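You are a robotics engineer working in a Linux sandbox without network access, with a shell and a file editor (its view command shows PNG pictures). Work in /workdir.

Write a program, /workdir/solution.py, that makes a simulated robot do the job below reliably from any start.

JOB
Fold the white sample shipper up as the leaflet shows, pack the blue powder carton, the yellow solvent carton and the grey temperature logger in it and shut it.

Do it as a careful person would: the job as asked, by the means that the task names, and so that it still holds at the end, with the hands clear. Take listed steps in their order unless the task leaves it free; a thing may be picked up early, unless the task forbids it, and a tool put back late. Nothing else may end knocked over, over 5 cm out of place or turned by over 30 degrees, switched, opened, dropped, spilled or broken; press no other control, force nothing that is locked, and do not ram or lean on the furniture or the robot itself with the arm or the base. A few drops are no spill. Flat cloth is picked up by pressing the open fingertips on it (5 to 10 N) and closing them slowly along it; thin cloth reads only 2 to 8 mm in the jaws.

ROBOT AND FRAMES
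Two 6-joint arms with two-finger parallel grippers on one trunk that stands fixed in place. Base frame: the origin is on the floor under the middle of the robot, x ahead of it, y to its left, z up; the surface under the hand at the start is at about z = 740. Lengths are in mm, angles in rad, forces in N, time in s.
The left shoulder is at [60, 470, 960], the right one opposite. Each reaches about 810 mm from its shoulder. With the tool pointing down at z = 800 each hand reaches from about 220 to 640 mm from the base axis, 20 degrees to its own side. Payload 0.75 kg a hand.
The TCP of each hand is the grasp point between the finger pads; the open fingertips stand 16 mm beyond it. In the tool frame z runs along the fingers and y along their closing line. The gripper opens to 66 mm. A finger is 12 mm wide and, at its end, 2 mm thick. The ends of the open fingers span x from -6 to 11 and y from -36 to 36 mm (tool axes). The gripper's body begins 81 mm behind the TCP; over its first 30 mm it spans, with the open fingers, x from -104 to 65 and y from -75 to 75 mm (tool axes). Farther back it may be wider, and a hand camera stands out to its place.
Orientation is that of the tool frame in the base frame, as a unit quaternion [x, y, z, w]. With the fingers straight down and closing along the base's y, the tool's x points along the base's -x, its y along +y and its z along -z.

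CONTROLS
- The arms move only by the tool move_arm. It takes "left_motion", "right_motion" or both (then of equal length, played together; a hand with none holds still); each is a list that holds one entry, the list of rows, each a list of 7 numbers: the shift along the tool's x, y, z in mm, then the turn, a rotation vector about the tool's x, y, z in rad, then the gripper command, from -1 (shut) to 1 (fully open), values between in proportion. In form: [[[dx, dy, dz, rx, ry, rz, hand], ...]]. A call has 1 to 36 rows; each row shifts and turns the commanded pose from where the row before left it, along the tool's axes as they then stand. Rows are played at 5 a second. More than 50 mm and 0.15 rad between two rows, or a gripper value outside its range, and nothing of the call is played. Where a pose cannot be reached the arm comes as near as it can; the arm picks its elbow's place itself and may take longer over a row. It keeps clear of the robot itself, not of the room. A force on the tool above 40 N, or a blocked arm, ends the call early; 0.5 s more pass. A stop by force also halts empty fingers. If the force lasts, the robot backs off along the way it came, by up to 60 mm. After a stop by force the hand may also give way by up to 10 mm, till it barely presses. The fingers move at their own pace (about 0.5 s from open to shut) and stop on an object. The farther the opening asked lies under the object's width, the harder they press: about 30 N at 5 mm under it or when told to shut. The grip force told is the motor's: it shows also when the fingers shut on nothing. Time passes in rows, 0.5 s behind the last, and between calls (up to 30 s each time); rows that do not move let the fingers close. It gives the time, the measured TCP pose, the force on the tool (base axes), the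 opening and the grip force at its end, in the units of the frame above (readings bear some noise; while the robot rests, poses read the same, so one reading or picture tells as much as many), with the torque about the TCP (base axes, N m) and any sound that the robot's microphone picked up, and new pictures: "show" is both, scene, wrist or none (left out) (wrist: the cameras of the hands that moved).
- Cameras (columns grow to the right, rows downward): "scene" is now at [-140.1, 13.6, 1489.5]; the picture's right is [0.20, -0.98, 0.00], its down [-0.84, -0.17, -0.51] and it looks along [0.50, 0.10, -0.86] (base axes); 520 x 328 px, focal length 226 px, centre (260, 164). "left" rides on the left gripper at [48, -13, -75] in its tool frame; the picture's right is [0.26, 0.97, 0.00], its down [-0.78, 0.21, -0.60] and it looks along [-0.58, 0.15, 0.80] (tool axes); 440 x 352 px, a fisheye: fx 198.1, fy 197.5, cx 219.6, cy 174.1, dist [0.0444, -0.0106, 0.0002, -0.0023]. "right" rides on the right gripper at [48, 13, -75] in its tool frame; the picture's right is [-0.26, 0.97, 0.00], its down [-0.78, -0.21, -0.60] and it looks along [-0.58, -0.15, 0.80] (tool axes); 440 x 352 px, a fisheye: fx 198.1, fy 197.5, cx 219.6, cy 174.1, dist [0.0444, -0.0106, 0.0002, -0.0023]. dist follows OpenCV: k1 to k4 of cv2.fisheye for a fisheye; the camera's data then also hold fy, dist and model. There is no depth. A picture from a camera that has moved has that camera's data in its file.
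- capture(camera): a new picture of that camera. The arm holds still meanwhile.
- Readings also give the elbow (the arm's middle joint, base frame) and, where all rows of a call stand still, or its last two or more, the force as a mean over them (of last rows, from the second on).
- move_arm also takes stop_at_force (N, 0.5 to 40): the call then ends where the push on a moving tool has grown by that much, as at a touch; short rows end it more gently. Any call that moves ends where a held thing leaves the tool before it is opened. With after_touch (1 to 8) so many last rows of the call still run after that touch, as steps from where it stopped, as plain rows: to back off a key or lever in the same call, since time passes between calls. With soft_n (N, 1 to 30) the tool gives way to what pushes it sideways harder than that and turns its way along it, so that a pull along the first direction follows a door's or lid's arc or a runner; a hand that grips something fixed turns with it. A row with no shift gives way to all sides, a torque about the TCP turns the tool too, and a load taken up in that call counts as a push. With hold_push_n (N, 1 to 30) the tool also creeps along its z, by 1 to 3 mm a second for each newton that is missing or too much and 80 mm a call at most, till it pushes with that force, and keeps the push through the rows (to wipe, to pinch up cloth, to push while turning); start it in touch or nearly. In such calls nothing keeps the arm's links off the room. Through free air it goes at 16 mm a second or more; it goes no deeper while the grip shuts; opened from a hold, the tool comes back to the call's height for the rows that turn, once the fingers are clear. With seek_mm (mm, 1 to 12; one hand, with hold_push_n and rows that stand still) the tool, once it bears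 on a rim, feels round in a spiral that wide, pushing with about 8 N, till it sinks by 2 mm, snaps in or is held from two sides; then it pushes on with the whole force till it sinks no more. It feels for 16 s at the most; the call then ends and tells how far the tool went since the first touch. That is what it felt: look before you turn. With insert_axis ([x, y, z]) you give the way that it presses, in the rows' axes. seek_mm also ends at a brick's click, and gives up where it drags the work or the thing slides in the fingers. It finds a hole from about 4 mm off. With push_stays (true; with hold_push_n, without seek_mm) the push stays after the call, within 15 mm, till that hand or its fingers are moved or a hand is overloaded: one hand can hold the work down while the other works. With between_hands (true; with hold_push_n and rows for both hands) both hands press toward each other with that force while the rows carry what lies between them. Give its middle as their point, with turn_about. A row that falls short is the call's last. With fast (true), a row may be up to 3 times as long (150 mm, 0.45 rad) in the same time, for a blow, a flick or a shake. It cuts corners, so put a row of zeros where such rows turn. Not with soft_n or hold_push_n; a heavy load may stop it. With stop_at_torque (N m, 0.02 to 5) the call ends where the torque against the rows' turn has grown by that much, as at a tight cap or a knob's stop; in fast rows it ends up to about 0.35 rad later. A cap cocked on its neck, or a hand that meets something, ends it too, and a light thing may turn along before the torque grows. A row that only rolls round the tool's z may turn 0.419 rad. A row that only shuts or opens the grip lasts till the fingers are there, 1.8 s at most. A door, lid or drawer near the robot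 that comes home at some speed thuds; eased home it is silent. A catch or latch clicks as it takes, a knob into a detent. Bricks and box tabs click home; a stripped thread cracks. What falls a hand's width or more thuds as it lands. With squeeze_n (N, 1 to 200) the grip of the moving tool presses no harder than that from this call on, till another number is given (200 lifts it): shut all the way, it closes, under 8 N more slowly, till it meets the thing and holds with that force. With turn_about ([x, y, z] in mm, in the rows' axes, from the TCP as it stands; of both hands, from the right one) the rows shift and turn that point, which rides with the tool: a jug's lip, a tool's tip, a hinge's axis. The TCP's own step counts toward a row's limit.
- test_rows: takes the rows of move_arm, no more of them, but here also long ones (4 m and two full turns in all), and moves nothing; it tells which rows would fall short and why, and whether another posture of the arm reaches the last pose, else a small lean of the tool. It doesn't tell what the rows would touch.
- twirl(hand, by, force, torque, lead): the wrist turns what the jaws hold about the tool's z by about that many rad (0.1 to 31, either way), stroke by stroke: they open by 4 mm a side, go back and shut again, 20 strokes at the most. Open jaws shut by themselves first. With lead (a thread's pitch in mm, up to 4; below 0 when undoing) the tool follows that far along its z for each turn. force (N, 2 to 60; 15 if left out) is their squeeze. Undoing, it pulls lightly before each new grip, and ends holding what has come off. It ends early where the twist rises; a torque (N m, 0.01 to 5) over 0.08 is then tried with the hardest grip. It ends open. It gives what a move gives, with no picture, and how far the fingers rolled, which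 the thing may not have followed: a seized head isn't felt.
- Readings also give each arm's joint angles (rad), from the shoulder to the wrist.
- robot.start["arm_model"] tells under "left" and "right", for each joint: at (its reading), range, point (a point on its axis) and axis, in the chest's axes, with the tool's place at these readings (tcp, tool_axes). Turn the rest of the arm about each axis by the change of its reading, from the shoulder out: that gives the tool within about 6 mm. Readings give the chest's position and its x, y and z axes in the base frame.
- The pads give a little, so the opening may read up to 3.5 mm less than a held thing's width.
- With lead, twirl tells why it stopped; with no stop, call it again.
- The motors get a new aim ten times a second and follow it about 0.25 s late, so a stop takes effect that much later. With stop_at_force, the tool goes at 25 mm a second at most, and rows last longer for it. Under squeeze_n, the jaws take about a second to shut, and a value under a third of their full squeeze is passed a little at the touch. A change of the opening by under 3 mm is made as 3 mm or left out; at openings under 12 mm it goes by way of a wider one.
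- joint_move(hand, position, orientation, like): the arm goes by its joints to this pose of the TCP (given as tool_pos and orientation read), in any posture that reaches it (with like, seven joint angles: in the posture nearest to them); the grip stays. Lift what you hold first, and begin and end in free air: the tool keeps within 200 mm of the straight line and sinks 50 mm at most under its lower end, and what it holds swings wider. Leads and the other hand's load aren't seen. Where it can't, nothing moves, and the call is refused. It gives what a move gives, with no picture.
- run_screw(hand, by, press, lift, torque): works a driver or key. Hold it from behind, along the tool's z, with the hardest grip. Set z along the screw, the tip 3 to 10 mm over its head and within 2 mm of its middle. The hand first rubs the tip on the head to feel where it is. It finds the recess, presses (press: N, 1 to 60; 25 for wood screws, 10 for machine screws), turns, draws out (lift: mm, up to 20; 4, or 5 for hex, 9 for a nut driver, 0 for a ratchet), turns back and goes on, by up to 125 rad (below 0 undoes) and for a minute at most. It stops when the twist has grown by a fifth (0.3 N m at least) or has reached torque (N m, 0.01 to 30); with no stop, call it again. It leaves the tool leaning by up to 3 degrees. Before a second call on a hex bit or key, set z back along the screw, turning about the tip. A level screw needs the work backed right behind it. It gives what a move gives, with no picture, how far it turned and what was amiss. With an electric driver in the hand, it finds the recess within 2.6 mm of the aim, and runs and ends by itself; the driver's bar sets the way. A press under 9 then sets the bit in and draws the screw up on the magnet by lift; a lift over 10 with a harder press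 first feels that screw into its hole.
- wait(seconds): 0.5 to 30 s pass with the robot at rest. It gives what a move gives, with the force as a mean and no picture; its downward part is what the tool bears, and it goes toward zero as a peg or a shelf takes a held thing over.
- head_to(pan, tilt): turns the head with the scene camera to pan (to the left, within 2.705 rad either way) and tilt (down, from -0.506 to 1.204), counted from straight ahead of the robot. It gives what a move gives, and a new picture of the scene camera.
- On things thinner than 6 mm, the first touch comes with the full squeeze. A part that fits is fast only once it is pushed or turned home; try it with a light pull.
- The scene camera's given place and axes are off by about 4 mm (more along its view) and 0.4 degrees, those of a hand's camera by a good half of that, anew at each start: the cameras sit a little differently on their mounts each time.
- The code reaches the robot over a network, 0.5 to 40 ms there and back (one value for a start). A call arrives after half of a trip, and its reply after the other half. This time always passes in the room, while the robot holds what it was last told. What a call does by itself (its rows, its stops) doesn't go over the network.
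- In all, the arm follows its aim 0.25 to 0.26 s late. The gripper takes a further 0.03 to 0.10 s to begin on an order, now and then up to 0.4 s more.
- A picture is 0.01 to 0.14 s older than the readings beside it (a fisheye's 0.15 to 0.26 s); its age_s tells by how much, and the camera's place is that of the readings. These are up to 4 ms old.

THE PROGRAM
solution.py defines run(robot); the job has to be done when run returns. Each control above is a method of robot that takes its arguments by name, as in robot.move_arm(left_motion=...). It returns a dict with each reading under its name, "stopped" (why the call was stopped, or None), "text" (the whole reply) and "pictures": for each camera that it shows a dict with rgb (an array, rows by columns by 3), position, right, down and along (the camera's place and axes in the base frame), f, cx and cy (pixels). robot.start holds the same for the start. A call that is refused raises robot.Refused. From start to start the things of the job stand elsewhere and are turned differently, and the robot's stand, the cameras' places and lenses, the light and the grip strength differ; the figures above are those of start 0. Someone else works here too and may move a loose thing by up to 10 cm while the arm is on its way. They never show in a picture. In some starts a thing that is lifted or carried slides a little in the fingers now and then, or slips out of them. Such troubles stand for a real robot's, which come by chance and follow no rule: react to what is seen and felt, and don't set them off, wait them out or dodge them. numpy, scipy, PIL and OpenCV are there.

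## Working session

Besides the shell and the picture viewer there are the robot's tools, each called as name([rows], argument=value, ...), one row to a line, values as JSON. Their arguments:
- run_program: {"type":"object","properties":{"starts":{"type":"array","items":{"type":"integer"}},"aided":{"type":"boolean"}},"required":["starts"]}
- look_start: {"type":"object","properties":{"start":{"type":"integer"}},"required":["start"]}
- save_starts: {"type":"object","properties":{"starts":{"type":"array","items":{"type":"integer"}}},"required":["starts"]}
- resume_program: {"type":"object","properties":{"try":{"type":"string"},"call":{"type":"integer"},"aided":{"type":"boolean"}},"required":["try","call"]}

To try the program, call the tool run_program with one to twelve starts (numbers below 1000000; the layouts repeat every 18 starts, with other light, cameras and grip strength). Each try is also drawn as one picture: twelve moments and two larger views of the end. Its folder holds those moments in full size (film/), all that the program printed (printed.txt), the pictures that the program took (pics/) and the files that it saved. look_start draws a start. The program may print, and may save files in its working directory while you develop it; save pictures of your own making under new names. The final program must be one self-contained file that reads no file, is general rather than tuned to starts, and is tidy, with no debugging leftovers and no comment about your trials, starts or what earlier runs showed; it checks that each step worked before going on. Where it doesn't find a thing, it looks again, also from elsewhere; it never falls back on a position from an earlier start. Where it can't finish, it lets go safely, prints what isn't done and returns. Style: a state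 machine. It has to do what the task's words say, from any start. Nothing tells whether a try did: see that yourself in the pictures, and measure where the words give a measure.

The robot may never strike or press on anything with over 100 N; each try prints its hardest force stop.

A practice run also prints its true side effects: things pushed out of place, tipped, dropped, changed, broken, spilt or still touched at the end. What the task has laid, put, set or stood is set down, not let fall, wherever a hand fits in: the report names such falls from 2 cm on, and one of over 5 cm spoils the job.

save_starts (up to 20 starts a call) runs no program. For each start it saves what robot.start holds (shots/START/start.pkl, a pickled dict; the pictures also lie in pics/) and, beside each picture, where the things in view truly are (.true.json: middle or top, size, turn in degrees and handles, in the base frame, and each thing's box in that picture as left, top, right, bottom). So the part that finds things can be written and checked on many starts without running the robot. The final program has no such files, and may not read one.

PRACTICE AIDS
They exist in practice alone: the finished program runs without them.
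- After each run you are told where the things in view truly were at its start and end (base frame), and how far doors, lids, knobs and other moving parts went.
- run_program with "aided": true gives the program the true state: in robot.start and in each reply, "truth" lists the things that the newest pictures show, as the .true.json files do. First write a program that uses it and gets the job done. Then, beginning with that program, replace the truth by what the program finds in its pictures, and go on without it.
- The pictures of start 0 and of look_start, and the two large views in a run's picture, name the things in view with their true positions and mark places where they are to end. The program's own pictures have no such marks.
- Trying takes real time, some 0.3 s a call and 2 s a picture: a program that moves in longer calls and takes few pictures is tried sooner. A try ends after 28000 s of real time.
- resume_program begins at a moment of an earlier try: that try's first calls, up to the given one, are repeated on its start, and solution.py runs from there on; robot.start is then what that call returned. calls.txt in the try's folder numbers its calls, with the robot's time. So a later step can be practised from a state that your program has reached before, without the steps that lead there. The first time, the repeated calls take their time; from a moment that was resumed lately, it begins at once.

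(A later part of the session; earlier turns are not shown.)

```bash
cd /workdir && ls && wc -l fin/* && cat b.sh lg.sh
```

```text
b.sh
calfit.py
clear.py
dry.py
dry2.py
e1.py
e10.py
e11.py
e12.py
e13.py
e14.py
e15.py
e1b.py
e2.py
e3.py
e4.py
e5.py
e6.py
e7.py
e8.py
e9.py
fast.py
fin
flatfit.py
fric.py
fric2.py
fric3.py
harness.py
lay.py
lg.sh
m.sh
mk.sh
mo.py
mont.py
p1.py
p2.py
pics
plan.py
refine.py
runs
shots
solution.py
src
start0
t1.py
t2.py
t3.py
t4.py
t5.py
t6.py
t7.py
tmp
tv.py
vis.py
  286 fin/a_geo.py
  432 fin/b_vis.py
  268 fin/c_arm.py
  210 fin/d_cell.py
  215 fin/e_ops.py
  483 fin/f_job.py
 1894 total
#!/bin/bash
# ./b.sh            -> final program ; ./b.sh "OPTS" -> practice build with harness
cd /workdir; : > solution.py
for f in fin/[a-f]_*.py; do [ -s solution.py ] && printf '\n\n' >> solution.py; cat $f >> solution.py; done
if [ -n "$1" ]; then printf '\n\nOPT = dict(%s)\n' "$1" >> solution.py; cat harness.py >> solution.py; fi
python3 -c "import ast;ast.parse(open('solution.py').read())" && wc -l solution.py
#!/bin/bash
# lg.sh RUN STATE [grep -v pattern] : the log of the first visit on
awk -v s="$2" '$1=="=="&&$3==s{c++} c>=1' /workdir/runs/$1/log.txt | grep -v -E "${3:-XXXX}" | sed -E 's/front_wall/fw/; s/ +/ /g; s/\[ /[/g' | cut -c1-170
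```

```bash
cd /workdir && cat fin/f_job.py
```

```text
# ---------------------------------------------------------------------------- the job

class State(enum.Enum):
    """The steps of the job; each value says what is left undone if the job ends there."""

    SURVEY = 'finding the blank'
    CALIBRATE = 'calibrating the arms'
    CLEAR = 'moving the items out of the way'
    PLACE = 'bringing the blank between the hands'
    SIDES = 'raising the sides'
    FRONT_EARS = 'folding the front ears in'
    BACK_EARS = 'folding the back ears in'
    FRONT_WALL = 'raising the front wall'
    LOCK = 'locking the inner wall'
    LID = 'raising the lid'
    TUCKS = 'folding the wings and the flap'
    PACK = 'packing the items'
    SHUT = 'shutting the lid'
    CHECK = 'checking the shipper'
    DONE = 'nothing'


PARKING_Y = -205
FOLLOWS = 0.75
WALL_GRIP_X = 22
FRONT_EARS_STATION = (371, -32, 0)
BACK_EARS_STATION = (375, 40, 0)
FRONT_WALL_STATION = (375, 40, 0)
SLOTS = {'blue carton': -50, 'yellow carton': -4, 'logger': 46}
ROLLED = {'left side': 89, 'right side': 89, 'left front ear': 89, 'right front ear': 89,
          'front wall': 90, 'wall top': 82, 'inner wall': 97}
SHUT = {'back wall': 88, 'lid': 92, 'flap': 87}
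WALL_GUESSES = [{'front wall': angle, 'wall top': bend, 'inner wall': bend}
                for angle in range(0, 91, 10) for bend in range(0, 91, 10)]

# guesses at the hinges that a step may have left at any angle when it went wrong
AT_STAKE = {
    State.SIDES: [sweep('left side'), sweep('right side')],
    State.FRONT_EARS: [sweep('left side', 'left front ear'), sweep('right side', 'right front ear')],
    State.BACK_EARS: [sweep('left side', 'left back ear'), sweep('right side', 'right back ear')],
    State.FRONT_WALL: [WALL_GUESSES, sweep('left side')],
    State.LOCK: [WALL_GUESSES],
    State.LID: [sweep('back wall', 'lid'), sweep('right wing')],
    State.TUCKS: [sweep('back wall', 'lid'), sweep('right wing'), sweep('left wing'), sweep('flap')],
    State.SHUT: [sweep('back wall', 'lid'), sweep('flap')],
}


class Job(Workcell):
    """One method for each state; it does its step, checks it and gives the next state."""

    def __init__(self, robot):
        super().__init__(robot)
        self.state, self.packed, self.holding_tray = State.SURVEY, {}, False

    # ------------------------------------------------------------------------ getting ready

    def survey(self):
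        for arm in self.rig.arms:
            self.rig.settle(arm, arm.rest)
        for pan in HEAD_PANS:
            view = self.overview(pan)
            self.box.expect({'x': 420, 'y': 200, 'yaw': 0}, 200)
            try:
                self.find_box(view, 260, 180)
            except Setback:
                continue
            self.table = Table(view, self.box)
            self.eyes.brink = self.table.front
            return State.CALIBRATE
        raise Setback('the blank is not to be seen')

    def calibrate_arms(self):
        self.calibrate(3)
        return State.CLEAR

    def room(self, point, item):
        """How far the other items are from a point."""
        return min(np.linalg.norm(other.pose.p - point) for other in self.items.values() if other is not item)

    def parked(self, item):
        return item.points()[:, 1].max() < PARKING_Y and item['x'] > 280 and self.room(item.pose.p, item) > 62

    def free_places(self, item, xs, ys):
        spots = [(x, y) for y in ys for x in xs
                 if self.table.margin((x, y)) > 29 and self.room((x, y, TABLE), item) > 78]
        return [on_table(x, y, yaw) for x, y in spots[:8] for yaw in (0, 180, 30, 210, -30, 150)]

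    def clear(self):
        self.find_items(SLOTS)
        in_the_way = [item for item in self.items.values() if not self.parked(item)]
        if not in_the_way:
            return State.PLACE
        item = min(in_the_way, key=lambda item: item['y'])
        try:
            carry = Carry(self, self.right, item, self.free_places(item, range(310, 600, 15), (-244, -234, -330)), 42)
        except Unreachable:
            carry = Carry(self, self.left, item, self.free_places(item, range(300, 460, 30), (-30, 20)), 42)
        carry.run()
        self.withdraw()
        return State.CLEAR

    def drag(self, goal):
        """Draw the blank's middle to a goal with one fingertip."""
        to_box = self.box.pose.R.T
        spot = BLANK_MIDDLE + to_box @ [np.clip(340 - (self.box.pose @ BLANK_MIDDLE)[0], -50, 50), 0, 0]
        self.hold_down(self.left, spot[:2], 180 - self.box['yaw'], (to_box @ [0, 15, 0])[:2], 10)
        self.feel(self.left, CARD)
        shift = goal - self.box.pose @ BLANK_MIDDLE
        self.rig.play(self.left.path().by(shift, 18).pause(2))
        self.box.expect({'x': self.box['x'] + shift[0], 'y': self.box['y'] + shift[1]}, 20)
        self.lift_off(self.left)
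        self.find_box(self.overview(), 60, 30)

    def stroke(self, goal, turn):
        """Turn the blank with a fingertip of each hand while its middle goes to a goal."""
        def tips(arm, part, height):
            middle = self.box.pose @ BLANK_MIDDLE * (1 - part) + goal * part
            spot = middle - arm.sign * 75 * level(90 + turn * (part - 0.5)) + UP * height
            return tips_at(spot, pointing(180, (np.interp(spot[0], (370, 500), (0, -25)), -20 * arm.sign)))

        arms = self.rig.arms
        self.track(self.look(*(self.route(arm, tips(arm, 0, 70), 0) for arm in arms)))
        self.rig.play(*(arm.path().line(tips(arm, 0, 15)).line(tips(arm, 0, CARD), 6) for arm in arms))
        self.rig.play(*(arm.path().press(-10 * UP) for arm in arms), squeeze_n=200)
        for arm in arms:
            self.feel(arm, CARD)
        travel = np.linalg.norm(goal - self.box.pose @ BLANK_MIDDLE) + abs(turn) * 75 * RAD
        paths = [arm.path() for arm in arms]
        for part, path in itertools.product(steps_to(0, travel, 9) / travel, paths):
            drag = unit(tips(path.arm, part, 0).p - tips(path.arm, part - 0.01, 0).p)
            path.to(tips(path.arm, part, CARD), 3 * drag - 10 * UP)
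        self.rig.play(*(path.pause(2) for path in paths))
        yaw = self.box['yaw'] + turn * FOLLOWS
        self.box.expect(dict(zip(POSE_KEYS, (*(goal - rz(yaw) @ BLANK_MIDDLE)[:2], yaw))), 8)
        views = self.look(*(arm.path().press(NO_FORCE, 2).back(70) for arm in arms))
        self.find_box(views['scene'], 30, 25)
        self.track(views)

    def slide(self, x, y, yaw, slack=1):
        """Bring the blank to a station while its middle panels still lie flat."""
        goal = on_table(x, y, yaw) @ BLANK_MIDDLE
        turning_place = np.array([np.clip(self.table.back - 245, 310, 430), 45, TABLE])
        for _ in range(12):
            middle, turn = self.box.pose @ BLANK_MIDDLE, wrap(yaw - self.box['yaw'])
            target = turning_place if abs(turn) > 62 else goal
            if abs(turn) < 4 * slack and np.linalg.norm(goal - middle) < 9 * slack:
                return self.withdraw()
            if np.linalg.norm(target - middle) > 110 or np.linalg.norm(middle - shoulder('right')) > 760:
                self.withdraw()
                self.drag(turning_place)
            else:
                self.stroke(target, np.clip(turn / FOLLOWS, -62, 62))
        raise Setback('the blank does not follow the fingertips')

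    def sides_station(self):
        return np.clip(self.table.back - 255, 335, 400), 0, -55

    def place(self):
        self.slide(*self.sides_station())
        self.calibrate(5)
        return State.SIDES

    # ------------------------------------------------------------------------ the tray

    def sides(self):
        for worker, holder in (self.rig.arms, self.rig.arms[::-1]):
            if self.box[worker.side + ' side'] < SideWall.UPRIGHT - 10:
                self.slide(*self.sides_station())
                self.hold_down(holder, (holder.sign * 30, SideWall.Y), -90, (holder.sign * 20, 0), 22)
                SideWall(self, worker).work()
                self.lift_off(holder)
                self.withdraw()
        return State.FRONT_EARS

    def ears(self, worker, end, y):
        for side, sign in SIGN.items():
            ear = f'{side} {end} ear'
            if self.box[ear] < 72:
                pinch = Pinch(self, worker, ear, (sign * 111.5, y), 90 + 90 * sign, worker.sign)
                pinch.take(30, {side + ' side': 86, ear: max(0, self.box[ear])})
                pinch.fold(150, {side + ' side': 86})
                if self.box[ear] < 72:
                    raise Setback(f'the {ear} has sprung back')

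    def front_ears(self):
        self.slide(*FRONT_EARS_STATION)
        self.hold_down(self.left, (0, 165), 90, (0, 20))
        self.ears(self.right, 'front', -89)
        self.lift_off(self.left)
        self.withdraw()
        return State.BACK_EARS

    def back_ears(self):
        self.slide(*BACK_EARS_STATION)
        self.hold_down(self.right, (0, -120), 180, (0, -25))
        self.ears(self.left, 'back', 86)
        self.lift_off(self.right)
        self.withdraw()
        return State.FRONT_WALL

    def rock(self, top=42):
        """Pin the front wall to the table and tip the rest up by the left side, which leaves the wall raised."""
        self.hold_down(self.right, (0, -90), 180, (0, -28))
        pinch = Pinch(self, self.left, 'left side', (-113, 15), -25, 1)
        pinch.take(30, {'left side': 88})
        hinge = self.box.pose @ np.array([0, -59, 0])
        tipped = lambda angle: about(hinge, rot(level(self.box['yaw']) * angle)) @ pinch.pose()
        for first, last, rows in ((0, top, 25), (top, 22, 0)):
            path = self.left.path()
            for angle in steps_to(first, last, 4):
                path.line(tipped(angle))
            self.rig.play(path.pause(rows))
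        self.rig.play(self.right.path().press(NO_FORCE, 2).by(self.box.pose.R @ [0, -45, 60]))
        path = self.left.path()
        for angle in steps_to(22, 0, 4):
            path.line(tipped(angle))
        self.rig.play(path)
        self.box.loosen(['left side'], 6)
        self.track(pinch.release(), [{'front wall': angle} for angle in (22, 10, 0)])

    def front_wall(self):
        """Push the front wall up, roll the inner wall over it and bring its tabs to their slots."""
        if self.rig.clicks or self.box['front wall'] > 72:
            self.box.expect(ROLLED, 3)
            return State.LOCK
        self.slide(*FRONT_WALL_STATION, slack=1 if self.box['front wall'] < 12 else 3)
        if self.box['front wall'] < 12:
            self.rock()
        if self.box['front wall'] < 12:
            raise Setback('the front wall stays down')
        self.hold_down(self.left, (0, 47), -90, (0, 36))
        arm, in_box = self.right, self.box.pose.R
        finger = lambda y, z, width, lean=0: self.over((WALL_GRIP_X, y, z), 180, (0, -lean), width / 2)
        under = lambda angle, width, lean: finger(-63 - np.interp(angle, (0, 40), (86, 79)) * cos(angle),
                                                  1 + np.interp(angle, (0, 40), (86, 79)) * sin(angle), width, lean)
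        start = max(3, min(self.box['front wall'], 50) - 14)
        self.track(self.look(self.route(arm, finger(-180, 70, 0, 25), 0)))
        path = arm.path().line(finger(-180, 25, 0, 25)).line(under(start, 0, 25), 10)
        for angle in steps_to(start, 88, 7):
            width, lean = np.interp(angle, (55, 88), (0, 46)), np.interp(angle, (35, 88), (25, 0))
            path.grip(width).line(under(angle, width, lean), force=in_box @ [0, 1.5 * sin(angle), 1.5 * cos(angle)])
        path.grip(OPEN)
        for angle in range(0, 91, 15):
            y, z = -60 + angle / 45 + 35 * sin(angle) - 1.5 * cos(angle), 44.4 + 35 * cos(angle) + 1.5 * sin(angle)
            path.line(finger(y, z, OPEN), force=in_box @ [0, 3 * cos(angle), -3 * sin(angle)])
        for angle in range(10, 51, 10):
            y, z = -52.5 + 36 * cos(angle) + 1.5 * sin(angle), 44.4 - 36 * sin(angle) + 1.5 * cos(angle)
            width = min(OPEN, y - np.interp(angle, (0, 30, 50), (-88, -90, -74)))
            path.grip(width).line(finger(y, z, width), force=in_box @ [0, -5 * sin(angle), -5 * cos(angle)])
        self.rig.play(path.grip(38).line(finger(-28, 10, 38), 3, in_box @ [0, -2, -4]).pause(2))
        path = arm.path().grip(30).line(finger(-32, 12, 30), force=NO_FORCE)
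        self.rig.play(path.grip(0).line(finger(-50.7, 14, 9.7), 2).pause(4))
        if not 6 < self.rig.opening(arm) < 13:
            raise Setback('the inner wall is not folded against the front wall')
        path = arm.path().ease(-UP, 2).pause(2)
        for push in (8, 15, 21):
            path.line(finger(-50.7, 14 - push / 2.5, 9.7), 1, -push * UP).pause(3)
        self.rig.play(path, squeeze_n=8)
        self.rig.play(arm.path().press(NO_FORCE, 4))
        self.rig.play(arm.path().grip(16, 2).by(8 * UP, 4).grip(OPEN, 3), squeeze_n=200)
        self.lift_off(arm, self.left)
        self.box.expect(ROLLED, 3)
        self.withdraw()
        return State.LOCK

    def press_rim(self, x, heading):
        """Press on the top of the front wall, which drives the tabs home."""
        arm, at = self.right, lambda z: self.over((x, RIM_Y + 1, z), heading)
        self.track(self.look(self.route(arm, at(RIM_Z + 45), 0)))
        path = arm.path().line(at(RIM_Z + 12)).line(at(RIM_Z + 3), 3)
        for push in (6, 12, 20):
            path.line(at(RIM_Z + 3 - push / 6), force=-push * UP).pause(2)
        self.rig.play(path)
        self.lift_off(arm)

    def lock(self):
        """Press the tabs into their slots until they have clicked."""
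        if self.box['front wall'] < 72:
            return State.FRONT_WALL
        for x in (0, -45, 45):
            if self.rig.clicks < 2:
                self.press_rim(x, 180)
        if not self.rig.clicks:
            raise Setback('the tabs have not clicked home')
        self.box.expect(ROLLED, 3)
        self.withdraw()
        return State.LID

    # ------------------------------------------------------------------------ the lid

    def on_wall(self, z=20):
        return self.over((0, RIM_Y, z), 180)

    def move_tray(self, x, y, yaw):
        """Pinch the front wall with the right hand, and slide the tray to a station."""
        arm = self.right
        if not self.holding_tray:
            self.track(self.look(self.route(arm, self.on_wall(85), 36)))
            self.rig.play(arm.path().line(self.on_wall(), 12).grip(0, 4), squeeze_n=200)
            if not 6 < self.rig.opening(arm) < 13:
                raise Setback('the front wall is not between the fingers')
            self.holding_tray = True
        self.box.expect({'x': x, 'y': y, 'yaw': self.box['yaw'] + wrap(yaw - self.box['yaw'])}, 2)
        self.track(self.look(arm.path().press(-4 * UP, 1).line(self.on_wall(), 10)))

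    def let_tray_go(self):
        self.rig.play(self.right.path().grip(30, 3).press(NO_FORCE, 1).back(65))
        self.holding_tray = False

    def wing(self, sign):
        side = 'left' if sign < 0 else 'right'
        return Pinch(self, self.left, side + ' wing', (sign * 109, 181), -90 - 28 * sign, -1)

    def lid(self):
        """Tip the tray to get the lid off the table, take it by a wing, raise it and fold that wing."""
        if self.box['back wall'] > 30:
            return State.TUCKS
        self.move_tray(385, 10, 32)
        edge = self.box.pose @ np.array([0, -60.5, 0])
        tipped = lambda angle: about(edge, rot(level(self.box['yaw']) * angle))
        path, pinch, start = self.right.path().press(NO_FORCE, 1), self.wing(1), self.box['back wall']
        for angle in steps_to(0, 22, 3):
            path.line(tipped(angle) @ self.on_wall())
        self.rig.play(path)
        pinch.take(56, carried=tipped(22))
        left, right = self.left.path(), self.right.path()
        for part in steps_to(0, 1, 0.06):
            tilt = tipped(22 * max(0, 1 - 2 * part))
            left.to(tilt @ pinch.pose({'back wall': start + (90 - start) * part}))
            right.to(tilt @ self.on_wall(), -4 * part * UP)
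        self.rig.play(left, right)
        self.rig.wait(6)
        path = self.left.path()
        for angle in steps_to(90, 52, 5):
            path.line(pinch.pose({'back wall': angle}))
        self.rig.play(path)
        self.box.expect({'back wall': 44}, 5)
        pinch.fold(153, {'back wall': 52})
        return State.TUCKS

    def tucks(self):
        flap = Pinch(self, self.left, 'flap', (-45, 232), -55, -1)
        for pinch, top, wall, station in ((self.wing(1), 153, 52, (385, 10, 32)), (self.wing(-1), 153, 52, (385, 18, -40)),
                                          (flap, 103, 46, (385, 18, -40))):
            if self.box[pinch.panel] < SPRING_BACK * top - 16:
                if abs(wrap(station[2] - self.box['yaw'])) > 10 or not self.holding_tray:
                    self.rig.play(self.route(self.left, self.left.rest))
                    self.move_tray(*station)
                pinch.take(50)
                pinch.fold(top, {'back wall': wall})
                return State.TUCKS
        self.rig.play(self.route(self.left, self.left.rest))
        self.move_tray(385, -30, 0)
        self.let_tray_go()
        self.press_rim(0, 90)
        self.withdraw()
        return State.PACK

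    def peer_in(self, item):
        """Look for an item in the tray; tell whether it is there."""
        view = self.look(self.route(self.right, self.over((0, -15, 110), 90), OPEN))['right']
        self.withdraw()
        item.state.update(x=self.box['x'], y=self.box['y'])
        return match_item(view, item, 72, self.box.pose) > 0.3

    def pack(self):
        waiting = [name for name in SLOTS if name not in self.packed]
        if not waiting:
            return State.SHUT
        for name, place in self.packed.items():
            self.items[name].put(self.box.pose @ place)
        name = waiting[0]
        try:
            self.find_items(waiting)
        except Setback:
            if not self.peer_in(self.items[name]):
                raise
        item = self.items[name]
        goals = [self.box.pose @ Pose((SLOTS[name], y, CARD), rz(yaw)) for y in (2, 18, -12) for yaw in (90, -90)]
        views = Carry(self, self.right, item, goals, 56).run()
        if match_item(views['right'], item, 9, self.box.pose) < 0:
            raise Setback(f'the {name} is not in the tray')
        self.packed[name] = self.box.pose.inverse() @ item.pose
        self.track(views)
        self.withdraw()
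        return State.PACK

    def shut(self):
        """Bring the lid down with the left hand and tuck the flap in with the right."""
        left, right, rig = self.left, self.right, self.rig

        def outside(panel, y, changes, gap=0):
            return self.box.pose.inverse() @ (self.box.frames(changes)[panel] @ np.array([0, y, -gap]))

        def on_lid(wall, lid, lean=40, width=55, gap=0):
            return self.over(outside('lid', 150, {'back wall': wall, 'lid': lid}, gap), 180, (0, lean), -width / 2 - 2)

        def on_flap(lid, flap, gap=0):
            return self.over(outside('flap', 231, {'back wall': 90, 'lid': lid, 'flap': flap}, gap), 180, (0, -42), 2)

        on_rim = lambda back, z: self.over((0, RIM_Y - back, z), 180, (0, -52), -2)
        on_top = lambda y, z: self.over((0, y, z), 180, (0, -20))
        wall, lid = self.box['back wall'] - 3, self.box['lid']
        behind = self.over((0, 230, 85), 180, (0, 69))
        self.track(self.look(self.route(right, on_rim(10, 90), 0), self.route(left, behind, 0)))
        in_box = self.box.pose.R
        rig.play(right.path().line(on_rim(0, 56)).line(on_rim(0, RIM_Z), 4).press(-20 * UP))
        path = left.path().line(on_lid(wall, lid, 69, 0, 2), 12)
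        for part in steps_to(0, 1, 0.125):
            path.line(on_lid(wall + (90 - wall) * part, lid + (10 - lid) * part, 69 - 24 * part, 0))
        for angle in steps_to(10, 58, 5.5):
            width, lean = np.interp(angle, (10, 40), (0, 55)), np.interp(angle, (10, 40), (45, 40))
            path.grip(width).line(on_lid(90, angle, lean, width), force=in_box @ [0, -3 * cos(angle), -3 * sin(angle)])
        rig.play(path)
        rig.play(right.path().press(NO_FORCE, 2).line(on_rim(8, 52), 4).line(on_rim(40, 56)))
        rig.play(left.path().line(on_lid(90, 65), 2, -3 * UP).pause(2))
        path = right.path().line(on_flap(65, 50, 14)).line(on_flap(65, 58), 5)
        for angle in steps_to(58, 112, 7):
            path.line(on_flap(65, angle), force=in_box @ [0, 5, 0])
        rig.play(path)
        lowering, tucking = left.path(), right.path()
        for angle in steps_to(65, 76, 2.2):
            lowering.to(on_lid(90, angle))
            tucking.to(on_flap(angle, 112 - 0.6 * (angle - 65)))
        rig.play(lowering, tucking)
        path = right.path().press(NO_FORCE, 2).by(in_box @ [0, -20, 12], 7).line(on_top(-50, 100)).line(on_top(-35, 75))
        rig.play(path.line(on_top(-38, 49), 5, -6 * UP).pause(4))
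        self.lift_off(left)
        self.lift_off(right)
        self.box.expect(SHUT, 4)
        self.withdraw()
        return State.CHECK

    def check(self):
        self.rig.wait(5)
        self.inspect(*AT_STAKE[State.SHUT])
        return State.DONE if self.box['back wall'] + self.box['lid'] > 172 else State.SHUT

    # ------------------------------------------------------------------------ the state machine

    def let_go(self):
        """Open whatever pinches, and draw both hands back."""
        self.holding_tray = False
        for arm in self.rig.arms:
            opening = self.rig.opening(arm)
            astride = arm is self.right and self.state is State.FRONT_WALL
            self.rig.regain(arm, OPEN if astride else min(OPEN, opening + 16) if opening > 0.8 else 0)

    def recover(self):
        self.let_go()
        if self.table is not None:
            self.withdraw()
            self.find_box(self.overview(), 110, 40)
            if self.state in AT_STAKE:
                self.inspect(*AT_STAKE[self.state])

    def run(self):
        steps = {State.SURVEY: self.survey, State.CALIBRATE: self.calibrate_arms, State.CLEAR: self.clear,
                 State.PLACE: self.place, State.SIDES: self.sides, State.FRONT_EARS: self.front_ears,
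                 State.BACK_EARS: self.back_ears, State.FRONT_WALL: self.front_wall, State.LOCK: self.lock,
                 State.LID: self.lid, State.TUCKS: self.tucks, State.PACK: self.pack, State.SHUT: self.shut,
                 State.CHECK: self.check}
        visits, upset = collections.Counter(), False
        while self.state is not State.DONE and visits[self.state] < 12:
            visits[self.state] += 1
            try:
                if upset:
                    self.recover()
                self.state, upset = steps[self.state](), False
            except Setback as setback:
                print(f'Setback while {self.state.value}: {setback}.')
                upset = True
        if self.state is State.DONE:
            print('The shipper is folded, packed and shut.')
        else:
            with contextlib.suppress(Setback):
                self.let_go()
            print(f'Not done: {self.state.value} and all that follows.')


def run(robot):
    Job(robot).run()
```

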